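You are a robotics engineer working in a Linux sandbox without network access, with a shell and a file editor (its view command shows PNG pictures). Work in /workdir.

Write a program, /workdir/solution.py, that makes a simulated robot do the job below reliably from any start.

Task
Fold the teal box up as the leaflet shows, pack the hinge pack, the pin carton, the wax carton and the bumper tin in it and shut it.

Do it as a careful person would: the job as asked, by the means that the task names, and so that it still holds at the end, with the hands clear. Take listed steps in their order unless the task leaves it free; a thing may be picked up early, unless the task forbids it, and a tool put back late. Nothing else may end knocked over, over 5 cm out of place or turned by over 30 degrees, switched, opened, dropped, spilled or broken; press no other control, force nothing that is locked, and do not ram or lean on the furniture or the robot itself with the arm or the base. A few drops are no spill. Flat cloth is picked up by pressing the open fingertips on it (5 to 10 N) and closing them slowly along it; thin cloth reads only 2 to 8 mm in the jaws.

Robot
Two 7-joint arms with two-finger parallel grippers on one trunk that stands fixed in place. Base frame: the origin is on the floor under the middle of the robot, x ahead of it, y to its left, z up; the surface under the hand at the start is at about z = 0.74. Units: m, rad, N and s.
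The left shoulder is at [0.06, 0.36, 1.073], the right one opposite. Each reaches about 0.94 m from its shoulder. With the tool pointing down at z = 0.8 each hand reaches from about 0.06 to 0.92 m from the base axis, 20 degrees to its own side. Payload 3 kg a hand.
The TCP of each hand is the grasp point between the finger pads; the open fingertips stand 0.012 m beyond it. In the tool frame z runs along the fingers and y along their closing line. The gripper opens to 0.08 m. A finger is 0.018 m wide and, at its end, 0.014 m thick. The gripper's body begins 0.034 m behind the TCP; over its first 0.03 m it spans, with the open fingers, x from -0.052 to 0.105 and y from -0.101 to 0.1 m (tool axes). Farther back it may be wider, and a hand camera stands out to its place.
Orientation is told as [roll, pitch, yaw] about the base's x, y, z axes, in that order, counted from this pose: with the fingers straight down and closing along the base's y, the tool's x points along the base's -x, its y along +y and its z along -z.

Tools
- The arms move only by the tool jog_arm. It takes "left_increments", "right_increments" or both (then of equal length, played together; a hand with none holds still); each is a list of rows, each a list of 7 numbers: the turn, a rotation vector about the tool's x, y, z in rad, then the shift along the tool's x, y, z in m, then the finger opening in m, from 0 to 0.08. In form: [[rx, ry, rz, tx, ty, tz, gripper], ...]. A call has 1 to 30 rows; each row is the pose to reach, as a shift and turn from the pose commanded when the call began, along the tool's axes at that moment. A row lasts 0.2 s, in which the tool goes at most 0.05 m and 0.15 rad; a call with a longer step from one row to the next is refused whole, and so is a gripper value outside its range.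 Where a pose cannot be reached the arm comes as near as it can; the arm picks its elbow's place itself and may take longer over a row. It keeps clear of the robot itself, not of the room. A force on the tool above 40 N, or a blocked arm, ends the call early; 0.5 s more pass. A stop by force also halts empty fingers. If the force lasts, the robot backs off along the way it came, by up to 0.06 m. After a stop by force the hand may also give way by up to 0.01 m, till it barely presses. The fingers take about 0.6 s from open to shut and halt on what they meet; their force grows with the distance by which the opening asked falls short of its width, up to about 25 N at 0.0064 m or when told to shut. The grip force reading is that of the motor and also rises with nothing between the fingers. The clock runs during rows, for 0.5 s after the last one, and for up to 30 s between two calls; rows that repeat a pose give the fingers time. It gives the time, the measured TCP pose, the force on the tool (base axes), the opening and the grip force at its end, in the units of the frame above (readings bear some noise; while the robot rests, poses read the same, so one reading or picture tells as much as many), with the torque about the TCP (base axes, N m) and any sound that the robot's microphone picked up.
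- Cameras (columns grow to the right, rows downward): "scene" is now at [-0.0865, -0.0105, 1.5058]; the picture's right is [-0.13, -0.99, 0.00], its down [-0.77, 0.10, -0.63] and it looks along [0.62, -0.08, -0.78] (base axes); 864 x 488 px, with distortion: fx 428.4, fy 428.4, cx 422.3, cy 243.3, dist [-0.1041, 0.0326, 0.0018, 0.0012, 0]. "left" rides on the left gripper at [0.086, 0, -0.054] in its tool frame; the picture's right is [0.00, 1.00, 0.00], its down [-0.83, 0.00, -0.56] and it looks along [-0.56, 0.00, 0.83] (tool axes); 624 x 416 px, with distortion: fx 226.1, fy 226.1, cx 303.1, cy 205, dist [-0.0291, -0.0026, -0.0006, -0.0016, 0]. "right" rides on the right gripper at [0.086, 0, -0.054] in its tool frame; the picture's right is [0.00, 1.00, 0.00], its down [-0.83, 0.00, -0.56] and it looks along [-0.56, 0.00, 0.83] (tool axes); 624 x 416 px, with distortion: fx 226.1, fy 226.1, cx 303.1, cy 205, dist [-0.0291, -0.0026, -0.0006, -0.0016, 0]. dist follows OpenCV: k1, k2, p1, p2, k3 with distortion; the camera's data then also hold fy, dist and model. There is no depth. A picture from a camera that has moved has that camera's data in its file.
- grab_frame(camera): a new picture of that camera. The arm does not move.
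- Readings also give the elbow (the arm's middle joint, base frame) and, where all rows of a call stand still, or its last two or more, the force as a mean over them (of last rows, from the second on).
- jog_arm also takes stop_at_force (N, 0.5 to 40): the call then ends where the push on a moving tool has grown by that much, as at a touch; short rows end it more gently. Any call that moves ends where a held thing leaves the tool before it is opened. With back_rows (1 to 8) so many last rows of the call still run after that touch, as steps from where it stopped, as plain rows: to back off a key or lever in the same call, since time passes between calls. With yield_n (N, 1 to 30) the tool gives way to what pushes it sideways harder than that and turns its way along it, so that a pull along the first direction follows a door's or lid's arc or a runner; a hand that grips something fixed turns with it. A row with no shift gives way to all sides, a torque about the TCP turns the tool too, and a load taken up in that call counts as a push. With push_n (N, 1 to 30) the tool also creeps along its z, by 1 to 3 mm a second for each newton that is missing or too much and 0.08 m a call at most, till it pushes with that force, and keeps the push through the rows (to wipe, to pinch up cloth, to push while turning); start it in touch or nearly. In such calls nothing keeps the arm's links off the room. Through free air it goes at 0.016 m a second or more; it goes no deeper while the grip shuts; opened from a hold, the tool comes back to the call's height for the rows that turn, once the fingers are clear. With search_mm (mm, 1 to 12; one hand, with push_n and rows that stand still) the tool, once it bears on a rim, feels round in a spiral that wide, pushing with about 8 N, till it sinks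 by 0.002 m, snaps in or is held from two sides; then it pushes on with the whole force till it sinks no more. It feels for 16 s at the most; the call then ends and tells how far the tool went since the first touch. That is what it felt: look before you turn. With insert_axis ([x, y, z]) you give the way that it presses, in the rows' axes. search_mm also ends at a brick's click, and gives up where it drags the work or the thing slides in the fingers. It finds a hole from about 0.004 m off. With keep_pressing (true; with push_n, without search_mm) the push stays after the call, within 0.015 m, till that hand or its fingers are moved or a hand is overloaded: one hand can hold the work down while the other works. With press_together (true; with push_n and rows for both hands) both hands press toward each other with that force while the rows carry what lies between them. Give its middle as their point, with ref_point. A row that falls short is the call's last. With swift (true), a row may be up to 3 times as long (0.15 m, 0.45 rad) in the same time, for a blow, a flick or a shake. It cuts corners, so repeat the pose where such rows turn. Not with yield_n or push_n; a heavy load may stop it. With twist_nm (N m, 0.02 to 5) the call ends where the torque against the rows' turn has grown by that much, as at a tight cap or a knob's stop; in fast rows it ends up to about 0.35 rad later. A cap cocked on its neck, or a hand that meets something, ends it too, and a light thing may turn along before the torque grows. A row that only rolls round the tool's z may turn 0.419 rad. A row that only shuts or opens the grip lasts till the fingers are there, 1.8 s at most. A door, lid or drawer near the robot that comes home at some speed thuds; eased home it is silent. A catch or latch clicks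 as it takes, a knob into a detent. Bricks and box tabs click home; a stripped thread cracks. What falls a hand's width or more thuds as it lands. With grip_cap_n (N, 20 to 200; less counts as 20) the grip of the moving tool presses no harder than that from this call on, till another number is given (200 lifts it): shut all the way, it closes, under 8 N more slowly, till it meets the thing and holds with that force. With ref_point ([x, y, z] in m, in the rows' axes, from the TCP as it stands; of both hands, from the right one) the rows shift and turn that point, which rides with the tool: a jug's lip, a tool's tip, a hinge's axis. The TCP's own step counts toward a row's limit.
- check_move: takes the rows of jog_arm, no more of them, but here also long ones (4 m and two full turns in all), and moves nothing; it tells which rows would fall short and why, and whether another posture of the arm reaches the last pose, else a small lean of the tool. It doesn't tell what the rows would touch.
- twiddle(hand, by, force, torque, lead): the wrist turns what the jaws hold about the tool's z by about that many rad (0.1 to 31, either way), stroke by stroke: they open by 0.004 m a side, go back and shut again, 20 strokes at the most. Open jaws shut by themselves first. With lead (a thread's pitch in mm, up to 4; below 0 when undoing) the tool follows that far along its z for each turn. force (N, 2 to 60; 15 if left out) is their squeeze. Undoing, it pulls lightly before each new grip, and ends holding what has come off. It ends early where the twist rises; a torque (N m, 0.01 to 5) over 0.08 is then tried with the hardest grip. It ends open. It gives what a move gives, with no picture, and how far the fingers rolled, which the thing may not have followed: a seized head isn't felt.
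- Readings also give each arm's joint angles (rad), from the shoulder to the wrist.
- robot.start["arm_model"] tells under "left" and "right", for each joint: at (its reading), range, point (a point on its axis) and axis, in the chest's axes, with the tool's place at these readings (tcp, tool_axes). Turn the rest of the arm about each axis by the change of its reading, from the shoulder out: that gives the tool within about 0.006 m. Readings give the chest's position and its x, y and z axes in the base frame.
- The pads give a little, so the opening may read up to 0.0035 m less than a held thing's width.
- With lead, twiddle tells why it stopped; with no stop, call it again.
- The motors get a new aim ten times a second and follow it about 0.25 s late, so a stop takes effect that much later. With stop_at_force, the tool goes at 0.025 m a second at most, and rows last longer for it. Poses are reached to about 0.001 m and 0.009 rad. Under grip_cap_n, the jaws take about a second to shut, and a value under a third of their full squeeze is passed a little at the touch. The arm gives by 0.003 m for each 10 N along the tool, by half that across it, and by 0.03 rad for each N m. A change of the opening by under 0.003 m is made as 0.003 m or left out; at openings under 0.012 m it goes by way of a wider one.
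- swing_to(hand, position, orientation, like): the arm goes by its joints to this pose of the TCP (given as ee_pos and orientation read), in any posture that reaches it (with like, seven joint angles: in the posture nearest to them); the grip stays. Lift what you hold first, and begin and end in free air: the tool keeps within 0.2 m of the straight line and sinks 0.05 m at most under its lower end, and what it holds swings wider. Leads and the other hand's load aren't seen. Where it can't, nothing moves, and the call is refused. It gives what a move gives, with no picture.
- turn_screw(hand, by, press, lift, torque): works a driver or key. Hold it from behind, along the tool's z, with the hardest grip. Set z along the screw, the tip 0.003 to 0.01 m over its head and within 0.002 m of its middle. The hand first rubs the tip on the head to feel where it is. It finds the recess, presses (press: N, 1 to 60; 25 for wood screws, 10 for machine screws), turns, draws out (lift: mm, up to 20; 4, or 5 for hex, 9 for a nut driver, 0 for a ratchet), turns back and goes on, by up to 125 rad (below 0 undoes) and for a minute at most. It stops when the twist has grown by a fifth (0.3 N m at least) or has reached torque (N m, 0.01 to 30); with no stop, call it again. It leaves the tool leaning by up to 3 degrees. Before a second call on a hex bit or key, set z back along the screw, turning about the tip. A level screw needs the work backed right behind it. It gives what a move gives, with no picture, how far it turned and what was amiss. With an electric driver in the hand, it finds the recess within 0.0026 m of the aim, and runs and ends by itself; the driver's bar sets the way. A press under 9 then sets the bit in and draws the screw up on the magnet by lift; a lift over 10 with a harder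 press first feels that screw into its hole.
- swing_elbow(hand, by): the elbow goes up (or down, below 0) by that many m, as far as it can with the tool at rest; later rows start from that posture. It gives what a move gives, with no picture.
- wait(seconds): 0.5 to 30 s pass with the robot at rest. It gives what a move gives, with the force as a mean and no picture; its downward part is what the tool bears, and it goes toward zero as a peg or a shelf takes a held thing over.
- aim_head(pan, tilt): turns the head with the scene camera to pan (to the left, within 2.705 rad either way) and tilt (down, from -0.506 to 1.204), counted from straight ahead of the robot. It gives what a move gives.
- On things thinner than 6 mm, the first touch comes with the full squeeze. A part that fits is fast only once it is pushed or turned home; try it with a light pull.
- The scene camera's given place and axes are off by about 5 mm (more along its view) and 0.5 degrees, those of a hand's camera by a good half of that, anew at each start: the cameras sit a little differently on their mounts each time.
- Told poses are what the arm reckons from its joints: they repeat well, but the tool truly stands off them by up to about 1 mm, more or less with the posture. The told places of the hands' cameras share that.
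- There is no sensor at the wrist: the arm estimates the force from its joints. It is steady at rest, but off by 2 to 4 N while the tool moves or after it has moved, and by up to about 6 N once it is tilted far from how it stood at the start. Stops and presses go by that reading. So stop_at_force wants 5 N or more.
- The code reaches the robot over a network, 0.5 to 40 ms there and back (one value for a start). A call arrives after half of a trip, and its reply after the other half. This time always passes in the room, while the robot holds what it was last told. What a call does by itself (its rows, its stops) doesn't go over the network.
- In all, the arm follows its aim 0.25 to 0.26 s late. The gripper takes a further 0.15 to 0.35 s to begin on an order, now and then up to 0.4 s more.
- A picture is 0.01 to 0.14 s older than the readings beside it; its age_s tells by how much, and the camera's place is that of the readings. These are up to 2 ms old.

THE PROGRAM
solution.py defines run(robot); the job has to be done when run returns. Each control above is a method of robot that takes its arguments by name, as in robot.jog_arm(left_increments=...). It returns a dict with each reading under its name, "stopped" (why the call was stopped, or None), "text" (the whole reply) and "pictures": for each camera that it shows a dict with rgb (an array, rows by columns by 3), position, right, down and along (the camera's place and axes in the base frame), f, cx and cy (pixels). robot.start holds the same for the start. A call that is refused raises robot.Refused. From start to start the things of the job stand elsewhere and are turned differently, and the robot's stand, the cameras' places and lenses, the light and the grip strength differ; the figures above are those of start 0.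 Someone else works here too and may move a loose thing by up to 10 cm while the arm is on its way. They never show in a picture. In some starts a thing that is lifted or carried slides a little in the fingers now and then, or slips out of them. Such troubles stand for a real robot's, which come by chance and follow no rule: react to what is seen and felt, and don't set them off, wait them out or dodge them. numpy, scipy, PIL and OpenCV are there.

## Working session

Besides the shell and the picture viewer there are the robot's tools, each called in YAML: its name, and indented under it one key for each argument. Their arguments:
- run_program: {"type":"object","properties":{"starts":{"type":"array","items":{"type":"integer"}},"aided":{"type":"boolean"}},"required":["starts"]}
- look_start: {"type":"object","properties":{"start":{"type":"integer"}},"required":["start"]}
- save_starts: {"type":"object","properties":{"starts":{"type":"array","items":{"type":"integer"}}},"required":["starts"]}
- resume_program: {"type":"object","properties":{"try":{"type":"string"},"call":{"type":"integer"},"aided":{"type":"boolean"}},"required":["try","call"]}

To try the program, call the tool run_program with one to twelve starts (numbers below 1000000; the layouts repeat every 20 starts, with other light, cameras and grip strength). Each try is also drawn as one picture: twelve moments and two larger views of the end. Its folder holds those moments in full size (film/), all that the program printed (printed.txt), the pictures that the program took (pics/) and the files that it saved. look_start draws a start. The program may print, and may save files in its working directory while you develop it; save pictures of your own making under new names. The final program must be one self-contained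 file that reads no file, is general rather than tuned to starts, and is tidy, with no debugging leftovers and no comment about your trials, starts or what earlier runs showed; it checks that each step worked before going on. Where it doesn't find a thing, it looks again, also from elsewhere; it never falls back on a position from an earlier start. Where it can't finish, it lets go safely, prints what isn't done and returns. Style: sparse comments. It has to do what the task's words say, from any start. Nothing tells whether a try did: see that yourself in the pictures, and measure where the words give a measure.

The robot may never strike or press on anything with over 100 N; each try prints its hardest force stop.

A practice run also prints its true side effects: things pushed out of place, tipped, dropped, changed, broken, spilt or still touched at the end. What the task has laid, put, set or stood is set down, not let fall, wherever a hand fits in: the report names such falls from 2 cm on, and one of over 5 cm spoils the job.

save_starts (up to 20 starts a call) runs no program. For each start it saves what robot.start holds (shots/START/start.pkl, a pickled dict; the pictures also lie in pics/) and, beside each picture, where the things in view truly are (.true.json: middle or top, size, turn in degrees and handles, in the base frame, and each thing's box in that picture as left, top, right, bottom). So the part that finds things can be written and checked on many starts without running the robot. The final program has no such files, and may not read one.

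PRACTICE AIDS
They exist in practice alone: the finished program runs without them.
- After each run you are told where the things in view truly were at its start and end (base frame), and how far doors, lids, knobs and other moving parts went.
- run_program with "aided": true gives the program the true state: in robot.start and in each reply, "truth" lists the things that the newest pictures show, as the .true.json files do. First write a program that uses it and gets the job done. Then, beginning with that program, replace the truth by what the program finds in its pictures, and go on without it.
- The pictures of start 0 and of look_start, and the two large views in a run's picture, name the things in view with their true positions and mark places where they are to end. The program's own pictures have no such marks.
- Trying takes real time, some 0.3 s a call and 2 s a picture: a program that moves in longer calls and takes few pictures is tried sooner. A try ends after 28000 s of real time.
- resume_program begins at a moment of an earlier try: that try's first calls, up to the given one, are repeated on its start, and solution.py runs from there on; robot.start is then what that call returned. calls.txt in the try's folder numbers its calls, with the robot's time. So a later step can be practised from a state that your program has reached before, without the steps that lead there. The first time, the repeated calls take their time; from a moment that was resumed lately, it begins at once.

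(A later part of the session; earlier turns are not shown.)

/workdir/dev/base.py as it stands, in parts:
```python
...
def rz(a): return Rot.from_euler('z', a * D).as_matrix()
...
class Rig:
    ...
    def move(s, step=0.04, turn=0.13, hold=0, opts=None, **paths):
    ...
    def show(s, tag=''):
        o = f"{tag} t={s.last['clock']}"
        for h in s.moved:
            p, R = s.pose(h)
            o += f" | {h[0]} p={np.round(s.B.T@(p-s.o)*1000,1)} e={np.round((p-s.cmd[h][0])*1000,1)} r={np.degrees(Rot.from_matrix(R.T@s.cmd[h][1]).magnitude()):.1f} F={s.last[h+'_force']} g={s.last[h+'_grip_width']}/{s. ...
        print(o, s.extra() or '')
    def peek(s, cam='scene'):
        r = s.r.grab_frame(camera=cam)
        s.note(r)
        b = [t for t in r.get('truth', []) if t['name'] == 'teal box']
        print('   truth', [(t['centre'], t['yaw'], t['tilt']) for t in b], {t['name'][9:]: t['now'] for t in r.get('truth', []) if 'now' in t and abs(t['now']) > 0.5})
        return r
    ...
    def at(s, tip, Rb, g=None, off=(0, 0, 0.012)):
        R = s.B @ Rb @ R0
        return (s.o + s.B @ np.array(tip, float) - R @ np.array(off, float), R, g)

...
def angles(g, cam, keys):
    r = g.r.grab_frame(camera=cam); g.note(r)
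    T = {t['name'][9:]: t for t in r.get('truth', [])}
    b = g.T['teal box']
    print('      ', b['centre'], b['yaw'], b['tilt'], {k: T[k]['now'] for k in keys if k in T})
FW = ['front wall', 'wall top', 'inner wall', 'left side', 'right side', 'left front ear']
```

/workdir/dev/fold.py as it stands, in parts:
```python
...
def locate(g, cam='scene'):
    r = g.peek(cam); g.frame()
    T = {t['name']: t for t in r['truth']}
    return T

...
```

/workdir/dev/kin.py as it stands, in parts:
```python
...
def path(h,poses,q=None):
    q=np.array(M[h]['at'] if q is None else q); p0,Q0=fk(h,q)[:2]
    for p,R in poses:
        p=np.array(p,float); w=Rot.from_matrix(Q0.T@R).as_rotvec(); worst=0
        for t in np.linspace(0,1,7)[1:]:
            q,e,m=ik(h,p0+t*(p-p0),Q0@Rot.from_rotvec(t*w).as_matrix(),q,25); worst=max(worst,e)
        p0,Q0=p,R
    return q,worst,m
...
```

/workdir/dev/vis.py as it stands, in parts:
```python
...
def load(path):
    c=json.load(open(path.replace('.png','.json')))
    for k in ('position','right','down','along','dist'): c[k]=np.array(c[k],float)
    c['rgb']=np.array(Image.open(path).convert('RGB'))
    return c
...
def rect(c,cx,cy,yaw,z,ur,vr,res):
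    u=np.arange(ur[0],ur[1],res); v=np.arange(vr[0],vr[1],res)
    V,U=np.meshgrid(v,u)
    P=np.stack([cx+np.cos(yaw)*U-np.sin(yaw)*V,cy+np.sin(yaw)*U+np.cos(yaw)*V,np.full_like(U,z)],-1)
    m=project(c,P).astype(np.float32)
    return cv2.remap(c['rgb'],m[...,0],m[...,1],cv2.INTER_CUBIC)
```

View /tmp/s.png

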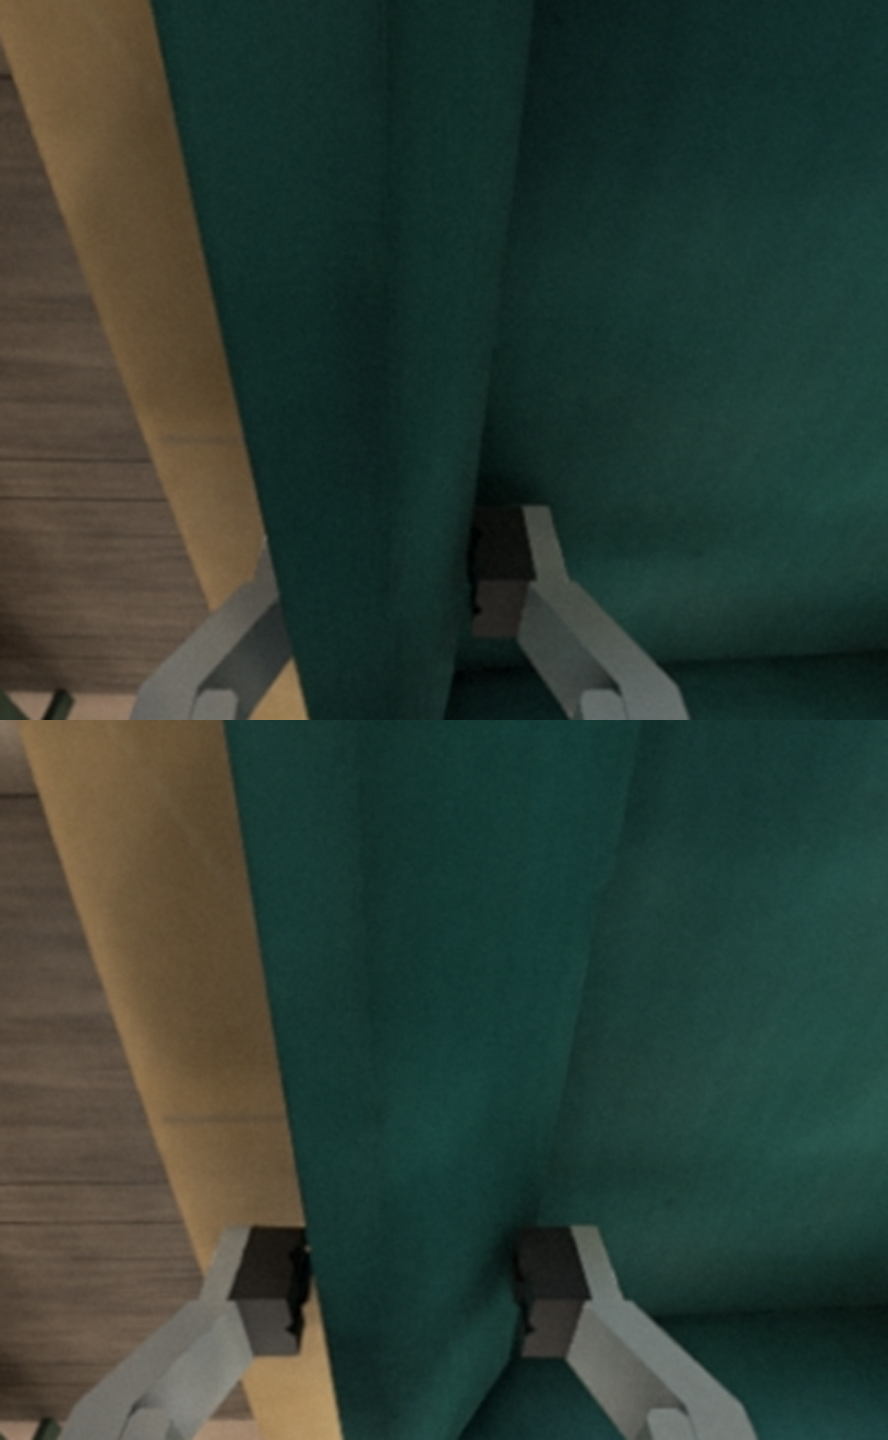

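```bash
cd /workdir; cat runs/035*/calls.txt | tail -24; cat dev/base.py dev/fold.py > solution.py; cat >> solution.py <<'E'

def run(robot):
    g = Rig(robot); g.moved = ['right']; g.grip['left'] = 0.04; g.grip['right'] = 0.04
    g.B = rz(0); g.o = np.array([0.476, -0.205, 0.74]); at = g.at
    g.T['teal box'] = dict(centre=[0.476, -0.204, 0.741], yaw=0, tilt=0)
    u = 0.03
    g.show('start')
    for z in (0.022, 0.016, 0.012):
        g.move(right=[at((u, -0.0885 + 0.02, z), I)], step=0.004); g.show('down'); angles(g, 'right', FW)
    for gap in (0.032, 0.026, 0.02, 0.014):
        g.move(right=[at((u, -0.0885 + gap / 2, 0.012), I, gap)], step=0.003, hold=2); g.show('close'); angles(g, 'right', FW)
    g.move(right=[(None, None, 0)], hold=2); g.show('shut'); angles(g, 'right', FW)
    g.peek()
E
```

```text
131 274.8 s jog_arm
132 274.8 s grab_frame
133 275.8 s jog_arm
134 275.8 s grab_frame
135 278.0 s jog_arm
136 280.6 s jog_arm
137 280.6 s grab_frame
138 281.9 s jog_arm
139 281.9 s grab_frame
140 283.1 s jog_arm
141 283.1 s grab_frame
142 284.2 s jog_arm
143 284.3 s grab_frame
144 285.6 s jog_arm
145 285.7 s grab_frame
146 287.2 s jog_arm
147 287.3 s grab_frame
148 288.8 s jog_arm
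149 288.9 s grab_frame
150 290.2 s jog_arm
151 290.3 s grab_frame
152 291.4 s jog_arm
153 291.4 s grab_frame
154 291.5 s grab_frame
```

resume_program:
  try: "035_start19"
  call: 143
  aided: true

```text
start 19: the program ran to its end; ended at 294 s after 17 calls; force stops 0; side effects: spares front is still touched; spares inner is still touched; picture: runs/037_start19/film.png
truly, at the start (base frame, m): teal box middle [0.463, -0.129, 0.741], turned 2.0 degrees; hinge pack middle [0.762, -0.076, 0.75], turned -93.0 degrees; teal box inside top [0.463, -0.127, 0.743], turned 2.0 degrees; pin carton middle [0.67, 0.16, 0.75], turned -141.0 degrees; wax carton middle [0.761, 0.145, 0.749], turned -106.0 degrees; bumper tin middle [0.653, -0.069, 0.75], turned -151.0 degrees; leaflet middle [0.504, 0.347, 0.873], turned 2.0 degrees; teal box right lid wing middle [0.565, 0.096, 0.741], turned to 0.0 degrees (shut 90.0, open 0.0); teal box right front ear middle [0.588, -0.236, 0.741], turned to -0.0 degrees (shut 90.0, open 0.0); teal box lid flap middle [0.451, 0.19, 0.741], turned to 0.0 degrees (shut 90.0, open 0.0); teal box lid middle [0.455, 0.089, 0.741], turned to 0.0 degrees (shut 90.0, open 0.0); teal box inner wall middle [0.47, -0.295, 0.741], turned to -0.0 degrees (shut 90.0, open 0.0); teal box wall top middle [0.469, -0.268, 0.741], turned to -0.0 degrees (shut 90.0, open 0.0); teal box right back ear middle [0.58, -0.013, 0.741], turned to 0.0 degrees (shut 90.0, open 0.0); teal box front wall middle [0.467, -0.24, 0.741], turned to -0.0 degrees (shut 90.0, open 0.0); teal box right side middle [0.584, -0.124, 0.741], turned to 0.0 degrees (shut 90.0, open 0.0)
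truly, at the end (base frame, m): teal box middle [0.475, -0.205, 0.742], turned 0.0 degrees; hinge pack middle [0.762, -0.076, 0.75], turned -93.0 degrees; teal box inside top [0.475, -0.203, 0.743], turned 0.0 degrees; pin carton middle [0.67, 0.16, 0.75], turned -141.0 degrees; wax carton middle [0.761, 0.145, 0.749], turned -106.0 degrees; bumper tin middle [0.653, -0.069, 0.75], turned -151.0 degrees; teal box front wall middle [0.475, -0.291, 0.766], turned to 89.9 degrees (shut 90.0, open 0.0); teal box inner wall middle [0.475, -0.285, 0.768], turned to 108.2 degrees (shut 90.0, open 0.0); teal box wall top middle [0.475, -0.288, 0.792], turned to 72.0 degrees (shut 90.0, open 0.0); teal box right side middle [0.572, -0.205, 0.766], turned to 88.4 degrees (shut 90.0, open 0.0); teal box left side middle [0.377, -0.205, 0.766], turned to 88.4 degrees (shut 90.0, open 0.0); teal box right back ear middle [0.545, -0.116, 0.767], turned to 79.2 degrees (shut 90.0, open 0.0); teal box back wall middle [0.474, -0.093, 0.742], turned to -0.0 degrees (shut 90.0, open 0.0); teal box left back ear middle [0.404, -0.117, 0.767], turned to 79.3 degrees (shut 90.0, open 0.0); teal box lid flap middle [0.474, 0.114, 0.742], turned to 0.0 degrees (shut 90.0, open 0.0); teal box lid middle [0.474, 0.013, 0.741], turned to 0.0 degrees (shut 90.0, open 0.0)
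truly, parts that move: teal box right lid wing turns from 90 (shut) to 0 (open) degrees: 0 at the start, 0 to 0.2 on the way, 0.2 at the end; teal box right front ear turns from 90 (shut) to 0 (open) degrees: -0 at the start, -0 to -0 on the way, -0 at the end; teal box lid flap turns from 90 (shut) to 0 (open) degrees: 0 at the start, 0 to 0 on the way, 0 at the end; teal box lid turns from 90 (shut) to 0 (open) degrees: 0 at the start, 0 to 0 on the way, 0 at the end; teal box inner wall turns from 90 (shut) to 0 (open) degrees: -0 at the start, -0 to 108.2 on the way, 108.2 at the end; teal box wall top turns from 90 (shut) to 0 (open) degrees: -0 at the start, -0 to 98.6 on the way, 72 at the end; teal box right back ear turns from 90 (shut) to 0 (open) degrees: 0 at the start, 0 to 79.5 on the way, 79.2 at the end; teal box front wall turns from 90 (shut) to 0 (open) degrees: -0 at the start, -0 to 90.6 on the way, 89.9 at the end
```

```bash
cd /workdir; cat runs/037*/log.txt; tail -3 runs/037*/calls.txt
```

```text
start t=284.3 | r p=[ 30.1 -67.9  40.1] e=[0. 0. 0.] r=0.0 F=[0.3, -1.3, 4.5] g=0.0399/0.5 ['taken']
down t=285.2 | r p=[ 30.3 -68.5  33.9] e=[ 0.3 -0.  -0.1] r=0.1 F=[0.4, 1.1, 4.4] g=0.04/0.8 
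       [0.476, -0.205, 0.741] 0.0 0 {'front wall': 90.5, 'wall top': 98.5, 'inner wall': 34.9, 'left side': 90.4, 'right side': 90.5}
down t=286.2 | r p=[ 29.9 -69.3  27.4] e=[-0.1 -0.8 -0.6] r=0.3 F=[-0.1, 0.5, 3.3] g=0.04/1.2 
       [0.476, -0.206, 0.741] 0.0 0 {'front wall': 90.5, 'wall top': 98.3, 'inner wall': 40.2, 'left side': 90.4, 'right side': 90.5}
down t=287.0 | r p=[ 29.8 -69.7  23.7] e=[-0.2 -1.2 -0.3] r=0.3 F=[-0.7, -0.8, 4.6] g=0.0402/1.4 
       [0.476, -0.207, 0.741] 0.0 0 {'front wall': 90.5, 'wall top': 98.3, 'inner wall': 42.9, 'left side': 90.4, 'right side': 90.5}
close t=288.4 | r p=[ 29.5 -73.   22.6] e=[-0.5 -0.5 -1.4] r=0.2 F=[-0.5, 0.8, 3.2] g=0.0306/1.9 
       [0.475, -0.205, 0.741] 0.0 0 {'front wall': 90.5, 'wall top': 98.1, 'inner wall': 53.6, 'left side': 90.4, 'right side': 90.5}
close t=289.6 | r p=[ 29.3 -76.5  22.3] e=[-0.7 -1.  -1.7] r=0.4 F=[-0.6, 0.1, 2.9] g=0.0264/6.4 
       [0.474, -0.207, 0.741] 0.0 0 {'front wall': 90.3, 'wall top': 97.5, 'inner wall': 59.1, 'left side': 90.4, 'right side': 90.5}
close t=290.8 | r p=[ 29.4 -79.7  22.8] e=[-0.6 -1.2 -1.2] r=0.4 F=[0.3, 0.2, 2.8] g=0.0235/19.0 
       [0.474, -0.208, 0.742] 0.0 0 {'front wall': 88.9, 'wall top': 93.1, 'inner wall': 67.3, 'left side': 89.5, 'right side': 89.5}
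close t=292.6 | r p=[ 29.2 -82.8  23.1] e=[-0.8 -1.3 -0.9] r=0.3 F=[0.6, 1.0, 4.0] g=0.0179/19.8 
       [0.474, -0.209, 0.741] 0.0 0 {'front wall': 90.0, 'wall top': 76.5, 'inner wall': 91.1, 'left side': 88.6, 'right side': 88.5}
shut t=293.8 | r p=[ 29.5 -83.1  23.1] e=[-0.5 -1.6 -0.9] r=0.3 F=[0.4, -0.6, 5.6] g=0.0092/36.9 
       [0.475, -0.205, 0.742] 0.0 0 {'front wall': 89.9, 'wall top': 72.0, 'inner wall': 108.2, 'left side': 88.4, 'right side': 88.4}
   truth [([0.475, -0.205, 0.742], 0.0, 0)] {'front wall': 89.9, 'inner wall': 108.2, 'wall top': 72.0, 'right side': 88.4, 'left side': 88.4, 'right back ear': 79.2, 'left back ear': 79.3}
158 293.8 s jog_arm
159 293.8 s grab_frame
160 293.9 s grab_frame
```

```bash
cd /workdir; cat dev/base.py dev/fold.py > solution.py; cat >> solution.py <<'E'

def run(robot):
    g = Rig(robot); g.moved = ['right']; g.grip['left'] = 0.04; g.grip['right'] = 0.0
    g.B = rz(0); g.o = np.array([0.475, -0.205, 0.74]); at = g.at
    g.T['teal box'] = dict(centre=[0.476, -0.204, 0.741], yaw=0, tilt=0)
    u = 0.03
    g.show('start')
    g.move(right=[(None, None, 0.0125)], hold=3); g.show('ajar'); angles(g, 'right', FW); g.peek()
    for z in (0.008, 0.005, 0.002):
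        p, R, _ = at((u, -0.083, z), I); p[:2] = g.cmd['right'][0][:2]
        g.move(right=[(p, None, None)], step=0.002); g.show('down'); angles(g, 'right', FW)
    g.move(right=[(None, None, 0.0)], hold=3); g.show('shut'); angles(g, 'right', FW)
    g.move(right=[(None, None, 0.0125)], hold=3); g.show('ajar'); angles(g, 'right', FW)
    g.move(right=[(None, None, 0.016)], hold=3); g.show('ajar'); angles(g, 'right', FW)
    g.move(right=[(None, None, 0.03)], hold=3); g.show('open'); angles(g, 'right', FW)
    p, R = g.cmd['right']
    g.move(right=[(p + [0, 0, 0.012], None, None)], step=0.003); g.show('up'); angles(g, 'right', FW)
    g.peek()
E
```

```text
(no output)
```

resume_program:
  try: "037_start19"
  call: 160
  aided: true

```text
start 19: the program ran to its end; ended at 307 s after 20 calls; force stops 0; side effects: none; picture: runs/038_start19/film.png
truly, at the start (base frame, m): teal box middle [0.463, -0.129, 0.741], turned 2.0 degrees; hinge pack middle [0.762, -0.076, 0.75], turned -93.0 degrees; teal box inside top [0.463, -0.127, 0.743], turned 2.0 degrees; pin carton middle [0.67, 0.16, 0.75], turned -141.0 degrees; wax carton middle [0.761, 0.145, 0.749], turned -106.0 degrees; bumper tin middle [0.653, -0.069, 0.75], turned -151.0 degrees; leaflet middle [0.504, 0.347, 0.873], turned 2.0 degrees; teal box right lid wing middle [0.565, 0.096, 0.741], turned to 0.0 degrees (shut 90.0, open 0.0); teal box right front ear middle [0.588, -0.236, 0.741], turned to -0.0 degrees (shut 90.0, open 0.0); teal box lid flap middle [0.451, 0.19, 0.741], turned to 0.0 degrees (shut 90.0, open 0.0); teal box lid middle [0.455, 0.089, 0.741], turned to 0.0 degrees (shut 90.0, open 0.0); teal box inner wall middle [0.47, -0.295, 0.741], turned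 to -0.0 degrees (shut 90.0, open 0.0); teal box wall top middle [0.469, -0.268, 0.741], turned to -0.0 degrees (shut 90.0, open 0.0); teal box right back ear middle [0.58, -0.013, 0.741], turned to 0.0 degrees (shut 90.0, open 0.0); teal box front wall middle [0.467, -0.24, 0.741], turned to -0.0 degrees (shut 90.0, open 0.0); teal box right side middle [0.584, -0.124, 0.741], turned to 0.0 degrees (shut 90.0, open 0.0)
truly, at the end (base frame, m): teal box middle [0.475, -0.204, 0.742], turned 0.0 degrees; hinge pack middle [0.762, -0.076, 0.75], turned -93.0 degrees; teal box inside top [0.475, -0.203, 0.743], turned 0.0 degrees; pin carton middle [0.67, 0.16, 0.75], turned -141.0 degrees; wax carton middle [0.761, 0.145, 0.749], turned -106.0 degrees; bumper tin middle [0.653, -0.069, 0.75], turned -151.0 degrees; teal box front wall middle [0.475, -0.291, 0.766], turned to 89.4 degrees (shut 90.0, open 0.0); teal box inner wall middle [0.475, -0.284, 0.767], turned to 93.8 degrees (shut 90.0, open 0.0); teal box wall top middle [0.475, -0.288, 0.791], turned to 85.4 degrees (shut 90.0, open 0.0); teal box right side middle [0.572, -0.204, 0.766], turned to 89.0 degrees (shut 90.0, open 0.0); teal box left side middle [0.378, -0.205, 0.766], turned to 89.0 degrees (shut 90.0, open 0.0); teal box right back ear middle [0.545, -0.116, 0.766], turned to 79.1 degrees (shut 90.0, open 0.0); teal box back wall middle [0.475, -0.093, 0.742], turned to -0.0 degrees (shut 90.0, open 0.0); teal box left back ear middle [0.405, -0.116, 0.766], turned to 79.2 degrees (shut 90.0, open 0.0); teal box lid flap middle [0.474, 0.114, 0.742], turned to 0.1 degrees (shut 90.0, open 0.0); teal box lid middle [0.475, 0.013, 0.741], turned to 0.0 degrees (shut 90.0, open 0.0)
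truly, parts that move: teal box right lid wing turns from 90 (shut) to 0 (open) degrees: 0 at the start, 0 to 0 on the way, 0 at the end; teal box right front ear turns from 90 (shut) to 0 (open) degrees: -0 at the start, -0 to -0 on the way, -0 at the end; teal box lid flap turns from 90 (shut) to 0 (open) degrees: 0 at the start, 0 to 0.1 on the way, 0.1 at the end; teal box lid turns from 90 (shut) to 0 (open) degrees: 0 at the start, 0 to 0 on the way, 0 at the end; teal box inner wall turns from 90 (shut) to 0 (open) degrees: -0 at the start, -0 to 108.2 on the way, 93.8 at the end; teal box wall top turns from 90 (shut) to 0 (open) degrees: -0 at the start, -0 to 98.5 on the way, 85.4 at the end; teal box right back ear turns from 90 (shut) to 0 (open) degrees: 0 at the start, 0 to 79.5 on the way, 79.1 at the end; teal box front wall turns from 90 (shut) to 0 (open) degrees: -0 at the start, -0 to 90.5 on the way, 89.4 at the end
```

```bash
cd /workdir; cat runs/038*/log.txt; tail -3 runs/038*/calls.txt
```

```text
start t=293.9 | r p=[ 30.4 -83.2  23.3] e=[0. 0. 0.] r=0.0 F=[0.2, -1.7, 6.2] g=0.0092/37.0 ['taken']
ajar t=295.7 | r p=[ 30.2 -83.2  23.3] e=[-0.2  0.   0. ] r=0.0 F=[1.1, -0.3, -0.1] g=0.0122/0.0 
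       [0.474, -0.205, 0.742] 0.0 0 {'front wall': 89.6, 'wall top': 77.2, 'inner wall': 101.7, 'left side': 88.6, 'right side': 88.6}
   truth [([0.474, -0.205, 0.742], 0.0, 0)] {'front wall': 89.6, 'inner wall': 101.7, 'wall top': 77.3, 'right side': 88.6, 'left side': 88.6, 'right back ear': 79.2, 'left back ear': 79.2}
down t=296.7 | r p=[ 30.3 -82.8  18.7] e=[-0.1  0.4 -1.3] r=0.1 F=[0.7, 0.1, 2.5] g=0.0122/0.2 
       [0.474, -0.205, 0.742] 0.0 0 {'front wall': 89.5, 'wall top': 79.8, 'inner wall': 99.3, 'left side': 88.7, 'right side': 88.7}
down t=297.7 | r p=[ 30.5 -82.8  18.5] e=[0.1 0.4 1.5] r=0.4 F=[-1.6, -0.6, 9.5] g=0.0122/0.1 ['heard: click, click']
       [0.474, -0.205, 0.742] 0.0 0 {'front wall': 89.5, 'wall top': 80.5, 'inner wall': 98.5, 'left side': 88.7, 'right side': 88.7}
down t=298.7 | r p=[ 30.6 -82.6  18.2] e=[0.2 0.6 4.2] r=0.4 F=[-4.5, -0.5, 16.4] g=0.0122/0.0 
       [0.474, -0.205, 0.742] 0.0 0 {'front wall': 89.5, 'wall top': 82.7, 'inner wall': 96.4, 'left side': 88.8, 'right side': 88.8}
shut t=300.3 | r p=[ 30.9 -82.9  18.2] e=[0.5 0.3 4.2] r=0.4 F=[-3.5, -1.7, 16.1] g=0.0094/36.8 
       [0.475, -0.204, 0.742] 0.0 0 {'front wall': 89.7, 'wall top': 85.3, 'inner wall': 95.3, 'left side': 89.0, 'right side': 89.0}
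ajar t=302.1 | r p=[ 30.9 -82.8  18.2] e=[0.5 0.4 4.2] r=0.4 F=[0.7, 0.0, 1.0] g=0.0123/0.0 
       [0.475, -0.204, 0.742] 0.0 0 {'front wall': 89.4, 'wall top': 85.4, 'inner wall': 93.8, 'left side': 89.0, 'right side': 89.0}
ajar t=303.5 | r p=[ 30.9 -82.8  18.2] e=[0.5 0.4 4.2] r=0.4 F=[0.7, -0.1, 0.8] g=0.0163/0.0 
       [0.475, -0.204, 0.742] 0.0 0 {'front wall': 89.4, 'wall top': 85.4, 'inner wall': 93.8, 'left side': 89.0, 'right side': 89.0}
open t=305.1 | r p=[ 30.9 -82.8  18.2] e=[0.5 0.4 4.2] r=0.4 F=[0.8, -0.1, 0.9] g=0.0303/0.0 
       [0.475, -0.204, 0.742] 0.0 0 {'front wall': 89.4, 'wall top': 85.4, 'inner wall': 93.8, 'left side': 89.0, 'right side': 89.0}
up t=306.5 | r p=[ 30.2 -82.5  24.4] e=[-0.2  0.7 -1.6] r=0.1 F=[0.5, -0.6, 0.3] g=0.0303/0.1 
       [0.475, -0.204, 0.742] 0.0 0 {'front wall': 89.4, 'wall top': 85.4, 'inner wall': 93.8, 'left side': 89.0, 'right side': 89.0}
   truth [([0.475, -0.204, 0.742], 0.0, 0)] {'front wall': 89.4, 'inner wall': 93.8, 'wall top': 85.4, 'right side': 89.0, 'left side': 89.0, 'right back ear': 79.1, 'left back ear': 79.2}
178 306.5 s jog_arm
179 306.5 s grab_frame
180 306.6 s grab_frame
```

```bash
cd /workdir; cat dev/vis.py; cat dev/kin.py; cat dev/sheet.py; ls shots/19/pics; cat shots/19/pics/000_left.json
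```

```text
import json, numpy as np, cv2
from PIL import Image
def load(path):
    c=json.load(open(path.replace('.png','.json')))
    for k in ('position','right','down','along','dist'): c[k]=np.array(c[k],float)
    c['rgb']=np.array(Image.open(path).convert('RGB'))
    return c
def project(c,P):
    d=np.asarray(P,float)-c['position']
    z=d@c['along']; x=d@c['right']/z; y=d@c['down']/z
    k1,k2,p1,p2,k3=c['dist']; r2=x*x+y*y; k=1+k1*r2+k2*r2*r2+k3*r2**3
    u=(x*k+2*p1*x*y+p2*(r2+2*x*x))*c['f']+c['cx']; v=(y*k+p1*(r2+2*y*y)+2*p2*x*y)*c['fy']+c['cy']
    bad=(z<0.01)|(r2>3.5)
    return np.stack([np.where(bad,-1e4,u),np.where(bad,-1e4,v)],-1)
def rect(c,cx,cy,yaw,z,ur,vr,res):
    u=np.arange(ur[0],ur[1],res); v=np.arange(vr[0],vr[1],res)
    V,U=np.meshgrid(v,u)
    P=np.stack([cx+np.cos(yaw)*U-np.sin(yaw)*V,cy+np.sin(yaw)*U+np.cos(yaw)*V,np.full_like(U,z)],-1)
    m=project(c,P).astype(np.float32)
    return cv2.remap(c['rgb'],m[...,0],m[...,1],cv2.INTER_CUBIC)
import pickle, numpy as np
from scipy.spatial.transform import Rotation as Rot
S=pickle.load(open('/workdir/shots/19/start.pkl','rb')); M=S['arm_model']
R0=np.diag([-1.,1,-1]); D=np.pi/180
def rz(a): return Rot.from_euler('z',a*D).as_matrix()
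def rx(a): return Rot.from_euler('x',a*D).as_matrix()
def ry(a): return Rot.from_euler('y',a*D).as_matrix()
C=np.array([0,0,1.073])
def fk(h,q):
    m=M[h]; R=np.eye(3); t=np.zeros(3); ax=[]; pt=[]
    for i in range(7):
        a=np.array(m['axis'][i]); a/=np.linalg.norm(a); p=np.array(m['point'][i])
        ax.append(R@a); pt.append(R@p+t+C)
        Ri=Rot.from_rotvec(a*(q[i]-m['at'][i])).as_matrix()
        t=t+R@(p-Ri@p); R=R@Ri
    return R@np.array(m['tcp'])+t+C, R@np.array(m['tool_axes']).T, np.array(ax), np.array(pt)
def ik(h,p,R,q,it=60,null=0.05):
    lo,hi=np.array(M[h]['range']).T; q=np.array(q,float); mid=(lo+hi)/2; w=(hi-lo)/2
    for k in range(it):
        P,Q,ax,pt=fk(h,q)
        e=np.r_[p-P,0.3*Rot.from_matrix(R@Q.T).as_rotvec()]
        J=np.vstack([np.cross(ax,P-pt).T,0.3*ax.T])
        Ji=J.T@np.linalg.inv(J@J.T+1e-4*np.eye(6))
        x=(q-mid)/w
        d=Ji@e-(np.eye(7)-Ji@J)@(null*(x**7*3+0.3*x*np.array([0,0,1,0,0,0,0])))*(k<it-8)
        q=np.clip(q+d*min(1,0.2/max(1e-9,abs(d).max())),lo,hi)
    return q,np.linalg.norm(e),np.minimum(q-lo,hi-q)
def path(h,poses,q=None):
    q=np.array(M[h]['at'] if q is None else q); p0,Q0=fk(h,q)[:2]
    for p,R in poses:
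        p=np.array(p,float); w=Rot.from_matrix(Q0.T@R).as_rotvec(); worst=0
        for t in np.linspace(0,1,7)[1:]:
            q,e,m=ik(h,p0+t*(p-p0),Q0@Rot.from_rotvec(t*w).as_matrix(),q,25); worst=max(worst,e)
        p0,Q0=p,R
    return q,worst,m
def rep(tag,h,poses,q=None):
    q,e,m=path(h,poses,q); pt=fk(h,q)[3]
    print(f'{tag:28s} err {e:.3f} margin {m.min():.2f}(j{m.argmin()+1}) q',np.round(q,2),'elbow',np.round(pt[3],2),'wrist',np.round(pt[4],2))
    return q
import sys,glob,os
from PIL import Image, ImageDraw
run=sys.argv[1]
run=sorted(glob.glob(f'/workdir/runs/{run}*'))[0]
sel=sys.argv[2] if len(sys.argv)>2 else ''
cols=int(sys.argv[3]) if len(sys.argv)>3 else 3
fs=sorted(glob.glob(run+'/pics/*.png'))
fs=[f for f in fs if not os.path.basename(f).startswith('000')]
if sel and sel!='all':
    if ':' in sel:
        a,b=sel.split(':'); fs=fs[int(a) if a else None:int(b) if b else None]
    else:
        fs=[f for f in fs if any(k in os.path.basename(f) for k in sel.split(','))]
w=min(1872//cols,936); h=w*2//3
W=Image.new('RGB',(w*cols,h*((len(fs)+cols-1)//cols)))
for i,f in enumerate(fs):
    im=Image.open(f).convert('RGB')
    if 'scene' in f: im=im.crop((222,110,642,390))
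    else: im=im.rotate(180)
    im=im.resize((w,h),Image.LANCZOS).point(lambda x:int(255*(x/255)**0.7))
    ImageDraw.Draw(im).text((4,4),os.path.basename(f),fill=(255,0,0))
    W.paste(im,((i%cols)*w,(i//cols)*h))
W.save('/tmp/s.png'); print(len(fs))
000_left.json
000_left.png
000_left.true.json
000_right.json
000_right.png
000_right.true.json
000_scene.json
000_scene.png
000_scene.true.json
{"position": [0.5028, 0.1805, 1.0683], "right": [-0.0008, 1.0, -0.0025], "down": [0.8258, 0.0021, 0.5639], "along": [0.5639, -0.0016, -0.8258], "f": 226.1, "cx": 303.1, "cy": 205.0, "fy": 226.1, "dist": [-0.0291, -0.0026, -0.0006, -0.0016, 0], "model": "radial", "age_s": 0.024}
```

View /workdir/runs/038_start19/film.png

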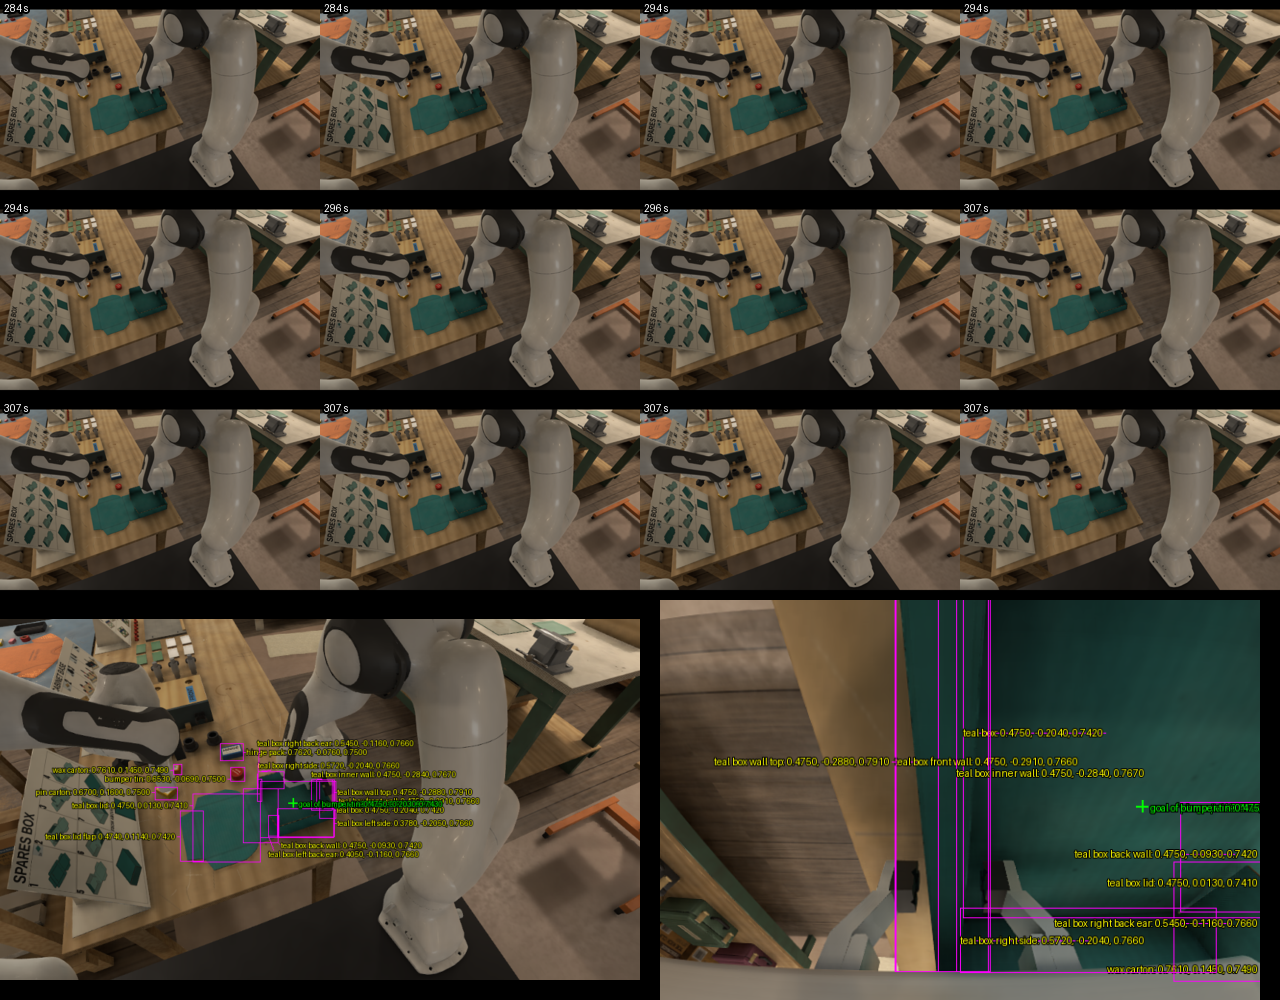

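```bash
cd /workdir; cat > /tmp/a.py <<'E'
import sys; sys.path.insert(0,'dev')
from vis import *
ims=[]
for s in (19,5):
    c=load(f'shots/{s}/pics/000_left.png')
    T={t['name']:t for t in json.load(open(f'shots/{s}/pics/000_scene.true.json'))['things']}
    b=T['teal box']
    im=rect(c,b['centre'][0],b['centre'][1],np.radians(b['yaw']),0.743,(0.06,0.15),(0.07,0.35),0.00025)
    im=(255*(im/255)**0.7).astype(np.uint8)
    for v in np.arange(0.08,0.35,0.01): cv2.line(im,(int((v-0.07)/0.00025),0),(int((v-0.07)/0.00025),360 if abs(v*20-round(v*20))<0.01 else 15),(255,0,0),1)
    for u in np.arange(0.07,0.15,0.01): cv2.line(im,(0,int((u-0.06)/0.00025)),(1120,int((u-0.06)/0.00025)),(255,255,0),1)
    ims.append(im)
Image.fromarray(np.vstack(ims)).save('/tmp/s.png')
E
python3 /tmp/a.py
```

```text
(no output)
```

View /tmp/s.png

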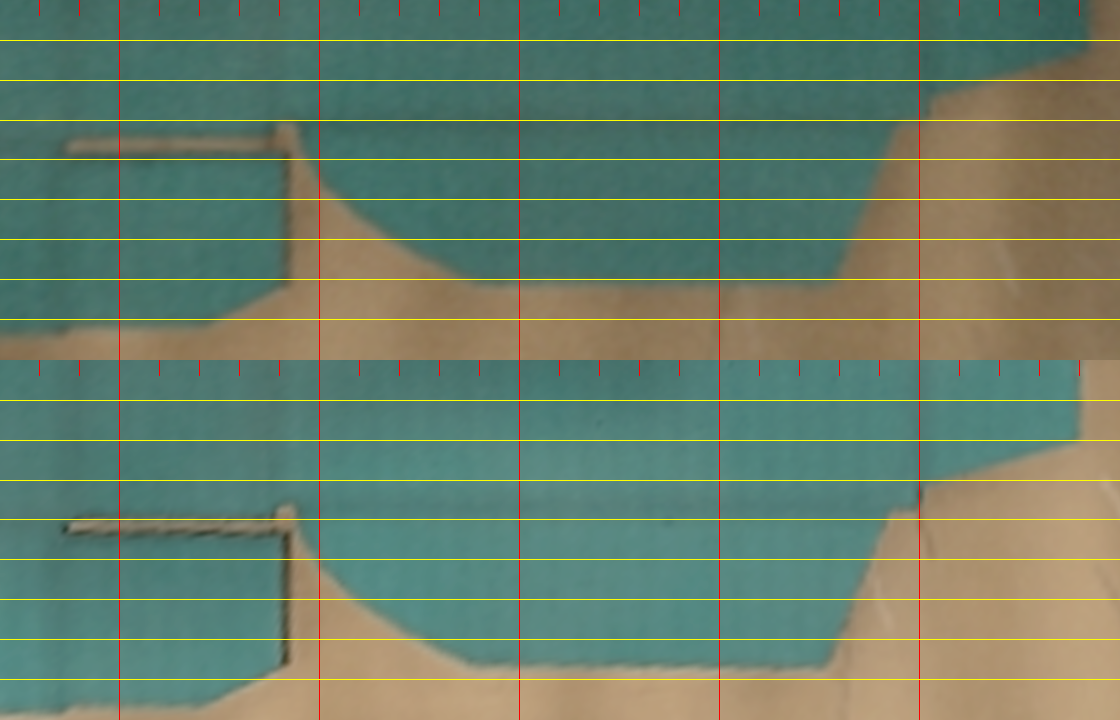

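```bash
cd /workdir; cat >> dev/fold.py <<'E'

LW = ['left lid wing', 'right lid wing', 'lid flap', 'lid', 'back wall']
def air2(g, d, hp, anchor, tip, rho0, rho1, Rl, top=120, r=0.022, hold=2):
    """d: outward direction of the panel, hp: point on its hinge."""
    d = np.array(d, float); ax = np.cross(d, [0, 0, 1]); hp = np.array(hp, float); anchor = np.array(anchor, float)
    T = lambda a: Rot.from_rotvec(ax * a * D).as_matrix()
    def R_(rho): return g.at(anchor + T(rho) @ (tip - hp), T(rho))
    def L_(a, gr=None, r=r): return g.at(anchor + r * T(a) @ d, T(a - 90) @ Rl, gr)
    g.move(right=[R_(0), R_(rho0)], step=0.03); g.show('rolled')
    g.move(left=[L_(rho0, 0.08, 0.09)]); angles(g, 'left', LW)
    g.move(left=[L_(rho0)], step=0.02)
    g.move(left=[(None, None, 0)], hold=3); g.show('clamp'); angles(g, 'left', LW)
    S = np.linspace(0, 1, 14)[1:]
    g.move(left=[L_(rho0 + (rho1 + top - rho0) * t) for t in S], right=[R_(rho0 + (rho1 - rho0) * t) for t in S]); g.show('folded')
    g.r.wait(seconds=hold); angles(g, 'left', LW); g.peek()
    g.move(left=[L_(rho1 + a) for a in np.linspace(top, 0.58 * top, 6)] + [L_(rho1 + 0.58 * top, 0.06)], hold=3)
    g.move(left=[L_(rho1 + 0.58 * top, r=0.09)]); angles(g, 'left', LW)

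def crease(g, d, hp, Rl, end=0.02, hold=8, inner=0.048, depth=0.004):
    d = np.array(d, float); ax = np.cross(d, [0, 0, 1]); hp = np.array(hp, float)
    T = lambda a: Rot.from_rotvec(ax * a * D).as_matrix()
    def P(lean, gap, z):
        c = hp - (inner + 0.0135) * d + [0, 0, z]
        return g.at(c + T(lean) @ d * (0.014 + gap / 2), T(lean) @ Rl, gap)
    g.move(left=[P(15, 0.08, 0.09), P(15, 0.08, 0.012)])
    g.move(left=[P(15, 0.08, 0.003 - depth)], step=0.003); g.show('pin'); angles(g, 'left', LW)
    G = np.arange(0.076, end - 1e-6, -0.004)
    for part in np.array_split(G, 4):
        g.move(left=[P(np.interp(x, [0.05, 0.08], [24, 15]), x, 0.003 - depth) for x in part], hold=1); g.show('crease'); angles(g, 'left', LW)
    g.r.wait(seconds=hold)
    g.move(left=[P(24, x, 0.003 - depth) for x in np.arange(end, 0.0641, 0.004)], hold=1); angles(g, 'left', LW)
    g.move(left=[P(24, 0.064, 0.012), P(24, 0.064, 0.09)]); angles(g, 'left', LW)
E
cat dev/base.py dev/fold.py > solution.py; cat >> solution.py <<'E'

def run(robot):
    g = Rig(robot); g.moved = ['right']; g.grip['left'] = 0.04; g.grip['right'] = 0.03
    g.B = rz(0); g.o = np.array([0.475, -0.204, 0.74]); at = g.at
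    g.T['teal box'] = dict(centre=[0.476, -0.204, 0.741], yaw=0, tilt=0)
    tip = np.array([0.03, -0.083, 0.006])
    g.move(right=[at(tip - [0, 0, 0.002], I)], step=0.002)
    g.move(right=[(None, None, 0)], hold=3); g.show('grip')
    g.move(left=[at((0, 0.3, 0.38), L, 0.08)])
    g.move(right=[at(tip + [0, 0, 0.03], I), at(tip + [0, 0, 0.2], I)], step=0.02); g.peek()
    air2(g, (-1, 0, 0), (-0.0922, 0.23, -0.008), (-0.05, 0.23, 0.25), tip, 40, 0, L)
    air2(g, (1, 0, 0), (0.0922, 0.23, -0.008), (0.02, 0.23, 0.25), tip, 55, 10, L)
    air2(g, (0, 1, 0), (0, 0.2986, -0.012), (0, 0.24, 0.33), tip, 40, 0, I)
    g.move(left=[at((0, 0.33, 0.42), I)])
    g.move(right=[at(tip + [0, 0, 0.15], I), at(tip + [0, 0, 0.02], I)], step=0.02)
    g.move(right=[at(tip, I)], step=0.004); g.show('set')
    g.move(right=[(None, None, 0.04)], hold=3)
    g.move(right=[at(tip + [0, 0, 0.1], I)]); locate(g)
E
```

```text
(no output)
```

resume_program:
  try: "038_start19"
  call: 180
  aided: true

```text
start 19: the program ran to its end; ended at 388 s after 50 calls; force stops 0; side effects: none; picture: runs/039_start19/film.png
truly, at the start (base frame, m): teal box middle [0.463, -0.129, 0.741], turned 2.0 degrees; hinge pack middle [0.762, -0.076, 0.75], turned -93.0 degrees; teal box inside top [0.463, -0.127, 0.743], turned 2.0 degrees; pin carton middle [0.67, 0.16, 0.75], turned -141.0 degrees; wax carton middle [0.761, 0.145, 0.749], turned -106.0 degrees; bumper tin middle [0.653, -0.069, 0.75], turned -151.0 degrees; leaflet middle [0.504, 0.347, 0.873], turned 2.0 degrees; teal box right lid wing middle [0.565, 0.096, 0.741], turned to 0.0 degrees (shut 90.0, open 0.0); teal box right front ear middle [0.588, -0.236, 0.741], turned to -0.0 degrees (shut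 90.0, open 0.0); teal box lid flap middle [0.451, 0.19, 0.741], turned to 0.0 degrees (shut 90.0, open 0.0); teal box lid middle [0.455, 0.089, 0.741], turned to 0.0 degrees (shut 90.0, open 0.0); teal box inner wall middle [0.47, -0.295, 0.741], turned to -0.0 degrees (shut 90.0, open 0.0); teal box wall top middle [0.469, -0.268, 0.741], turned to -0.0 degrees (shut 90.0, open 0.0); teal box right back ear middle [0.58, -0.013, 0.741], turned to 0.0 degrees (shut 90.0, open 0.0); teal box front wall middle [0.467, -0.24, 0.741], turned to -0.0 degrees (shut 90.0, open 0.0); teal box right side middle [0.584, -0.124, 0.741], turned to 0.0 degrees (shut 90.0, open 0.0)
truly, at the end (base frame, m): teal box middle [0.477, -0.204, 0.742], turned 0.0 degrees; hinge pack middle [0.762, -0.076, 0.75], turned -93.0 degrees; teal box inside top [0.477, -0.203, 0.743], turned 0.0 degrees; pin carton middle [0.67, 0.16, 0.75], turned -141.0 degrees; wax carton middle [0.761, 0.145, 0.749], turned -106.0 degrees; bumper tin middle [0.653, -0.069, 0.75], turned -151.0 degrees; teal box wall top middle [0.477, -0.288, 0.791], turned to 86.6 degrees (shut 90.0, open 0.0); teal box inner wall middle [0.477, -0.284, 0.767], turned to 92.6 degrees (shut 90.0, open 0.0); teal box front wall middle [0.477, -0.291, 0.766], turned to 89.4 degrees (shut 90.0, open 0.0); teal box right front ear middle [0.544, -0.288, 0.766], turned to 89.6 degrees (shut 90.0, open 0.0); teal box left front ear middle [0.409, -0.287, 0.766], turned to 89.6 degrees (shut 90.0, open 0.0); teal box right side middle [0.574, -0.205, 0.766], turned to 89.1 degrees (shut 90.0, open 0.0); teal box left side middle [0.38, -0.204, 0.766], turned to 89.1 degrees (shut 90.0, open 0.0); teal box right back ear middle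 [0.547, -0.116, 0.766], turned to 79.1 degrees (shut 90.0, open 0.0); teal box left back ear middle [0.408, -0.116, 0.766], turned to 79.1 degrees (shut 90.0, open 0.0); teal box back wall middle [0.477, -0.093, 0.742], turned to 0.0 degrees (shut 90.0, open 0.0)
truly, parts that move: teal box right lid wing turns from 90 (shut) to 0 (open) degrees: 0 at the start, 0 to 119.2 on the way, 66.1 at the end; teal box right front ear turns from 90 (shut) to 0 (open) degrees: -0 at the start, -0 to 89.6 on the way, 89.6 at the end; teal box lid flap turns from 90 (shut) to 0 (open) degrees: 0 at the start, 0 to 122.2 on the way, 67.6 at the end; teal box lid turns from 90 (shut) to 0 (open) degrees: 0 at the start, -2.9 to 4.3 on the way, -0.4 at the end; teal box inner wall turns from 90 (shut) to 0 (open) degrees: -0 at the start, -0 to 108.2 on the way, 92.6 at the end; teal box wall top turns from 90 (shut) to 0 (open) degrees: -0 at the start, -0 to 87.3 on the way, 86.6 at the end; teal box right back ear turns from 90 (shut) to 0 (open) degrees: 0 at the start, 0 to 79.2 on the way, 79.1 at the end; teal box front wall turns from 90 (shut) to 0 (open) degrees: -0 at the start, -0 to 89.9 on the way, 89.4 at the end
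```

```bash
cd /workdir; cat runs/039*/log.txt; tail -3 runs/039*/calls.txt
```

```text
grip t=309.9 | r p=[ 30.7 -83.5  17.9] e=[ 0.7 -0.5  1.9] r=0.4 F=[-0.8, -1.1, 5.2] g=0.0094/36.9 
   truth [([0.474, -0.203, 0.941], 0.0, 1)] {'front wall': 89.5, 'inner wall': 94.0, 'right front ear': 89.6, 'wall top': 86.6, 'right side': 89.0, 'left side': 89.0, 'right back ear': 79.1, 'back wall': -1.7, 'left back ear': 79.1}
rolled t=316.6 | r p=[ 60.8 -82.3 192.3] e=[0.5 0.7 0.9] r=0.2 F=[-1.0, -0.1, 0.5] g=0.0094/36.6 
       [0.502, -0.203, 0.938] 0.0 41 {'left lid wing': 0.1, 'lid': -0.7, 'back wall': -1.8}
clamp t=322.3 | l p=[-75.7 229.7 272.4] e=[ 0.3 -0.3  0.5] r=0.5 F=[-2.9, -0.6, 1.5] g=0.0029/37.0 
       [0.5, -0.203, 0.936] 0.0 40 {'left lid wing': 0.2, 'lid flap': 0.1, 'lid': 4.3, 'back wall': -3.4}
folded t=325.6 | l p=[-32.6 229.3 280.7] e=[ 0.4 -0.7  1.3] r=0.3 F=[2.7, 0.7, 1.0] g=0.0029/37.2 | r p=[ 72.2 -82.3 275.8] e=[ 0.   0.7 -0.2] r=0.4 F=[-0.3, 0.8, -2.4] g=0.0094/36.8 
       [0.517, -0.203, 0.997] 0.0 2 {'left lid wing': 119.5, 'right lid wing': 0.2, 'lid flap': 0.1, 'lid': 4.1, 'back wall': -2.5}
   truth [([0.517, -0.203, 0.997], 0.0, 2)] {'left lid wing': 119.5, 'front wall': 89.5, 'inner wall': 94.2, 'wall top': 86.3, 'lid': 4.1, 'right side': 89.0, 'left back ear': 79.1, 'back wall': -2.5, 'left side': 89.0, 'right back ear': 79.1}
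       [0.517, -0.203, 0.998] 0.0 1 {'left lid wing': 66.2, 'lid flap': 0.1, 'lid': -1.3, 'back wall': -2.6}
rolled t=339.1 | r p=[-36.5 -82.6 214.3] e=[0.5 0.4 0.3] r=0.3 F=[-0.3, 0.3, 0.1] g=0.0094/37.2 
       [0.436, -0.203, 0.919] 0.0 55 {'right lid wing': 0.2, 'lid flap': 0.1, 'lid': -1.4, 'back wall': -2.7}
clamp t=344.5 | l p=[ 39.5 229.9 278.1] e=[-0.  -0.1  0.2] r=0.4 F=[1.2, 0.5, -0.3] g=0.0029/37.1 
       [0.437, -0.203, 0.919] 0.0 54 {'right lid wing': 0.0, 'lid flap': 0.1, 'lid': 3.0, 'back wall': -1.9}
folded t=347.9 | l p=[ -0.9 229.4 276.5] e=[ 1.  -0.6  0.5] r=0.8 F=[-2.3, -0.9, 1.3] g=0.0029/36.5 | r p=[-45.9 -82.6 265. ] e=[-0.1  0.4  0.2] r=0.5 F=[0.1, 0.8, -2.1] g=0.0094/37.5 
       [0.403, -0.203, 0.981] 0.0 10 {'right lid wing': 119.0, 'lid flap': 0.1, 'lid': 3.0, 'back wall': -1.8}
   truth [([0.403, -0.203, 0.981], 0.0, 10)] {'right lid wing': 119.0, 'front wall': 89.5, 'inner wall': 93.5, 'wall top': 87.0, 'lid': 3.0, 'right side': 89.0, 'right back ear': 79.1, 'back wall': -1.8, 'left side': 89.0, 'left lid wing': 66.1}
       [0.403, -0.203, 0.981] 0.0 10 {'right lid wing': 66.2, 'lid flap': 0.1, 'lid': -1.2, 'back wall': -2.6}
rolled t=359.8 | r p=[ 30.7 -71.7 108.5] e=[ 0.7 -0.1  0.8] r=0.4 F=[-0.9, -1.7, -0.9] g=0.0094/36.4 
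       [0.477, -0.2, 0.888] 0.0 39 {'left lid wing': 66.0, 'lid flap': 0.1, 'lid': -2.9, 'back wall': -3.5}
clamp t=366.6 | l p=[  0.7 265.9 351.9] e=[ 0.7 -0.1  0. ] r=0.4 F=[1.3, -0.5, -0.1] g=0.0029/36.8 
       [0.476, -0.2, 0.888] 0.0 39 {'left lid wing': 66.0, 'right lid wing': 66.1, 'lid flap': 2.9, 'lid': -0.6, 'back wall': -1.4}
folded t=369.8 | l p=[  1.3 222.9 360.9] e=[ 1.3 -0.1  1.5] r=0.8 F=[-2.1, 4.8, 0.4] g=0.0029/36.8 | r p=[  29.9 -141.8  361.4] e=[-0.1 -0.2  1.4] r=0.6 F=[2.4, -3.2, -1.0] g=0.0094/37.4 
       [0.476, -0.262, 1.082] 0.0 2 {'left lid wing': 66.0, 'right lid wing': 66.1, 'lid flap': 122.2, 'lid': 1.4, 'back wall': -2.1}
   truth [([0.476, -0.262, 1.082], 0.0, 2)] {'lid flap': 122.2, 'front wall': 89.5, 'inner wall': 93.6, 'wall top': 86.9, 'lid': 1.4, 'right side': 89.0, 'left lid wing': 66.0, 'right lid wing': 66.1, 'left side': 89.0, 'back wall': -2.1}
       [0.476, -0.262, 1.083] 0.0 1 {'left lid wing': 66.0, 'lid flap': 67.6, 'lid': -0.4}
set t=384.8 | r p=[ 30.3 -83.2  19.3] e=[ 0.3 -0.2  1.3] r=0.3 F=[-0.3, -1.1, 0.9] g=0.0094/36.6 
   truth [([0.477, -0.204, 0.742], 0.0, 0)] {'wall top': 86.6, 'inner wall': 92.6, 'front wall': 89.4, 'right front ear': 89.6, 'left front ear': 89.6, 'right side': 89.1, 'left side': 89.1, 'right back ear': 79.1, 'left back ear': 79.1}
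228 386.5 s jog_arm
229 387.6 s jog_arm
230 387.7 s grab_frame
```

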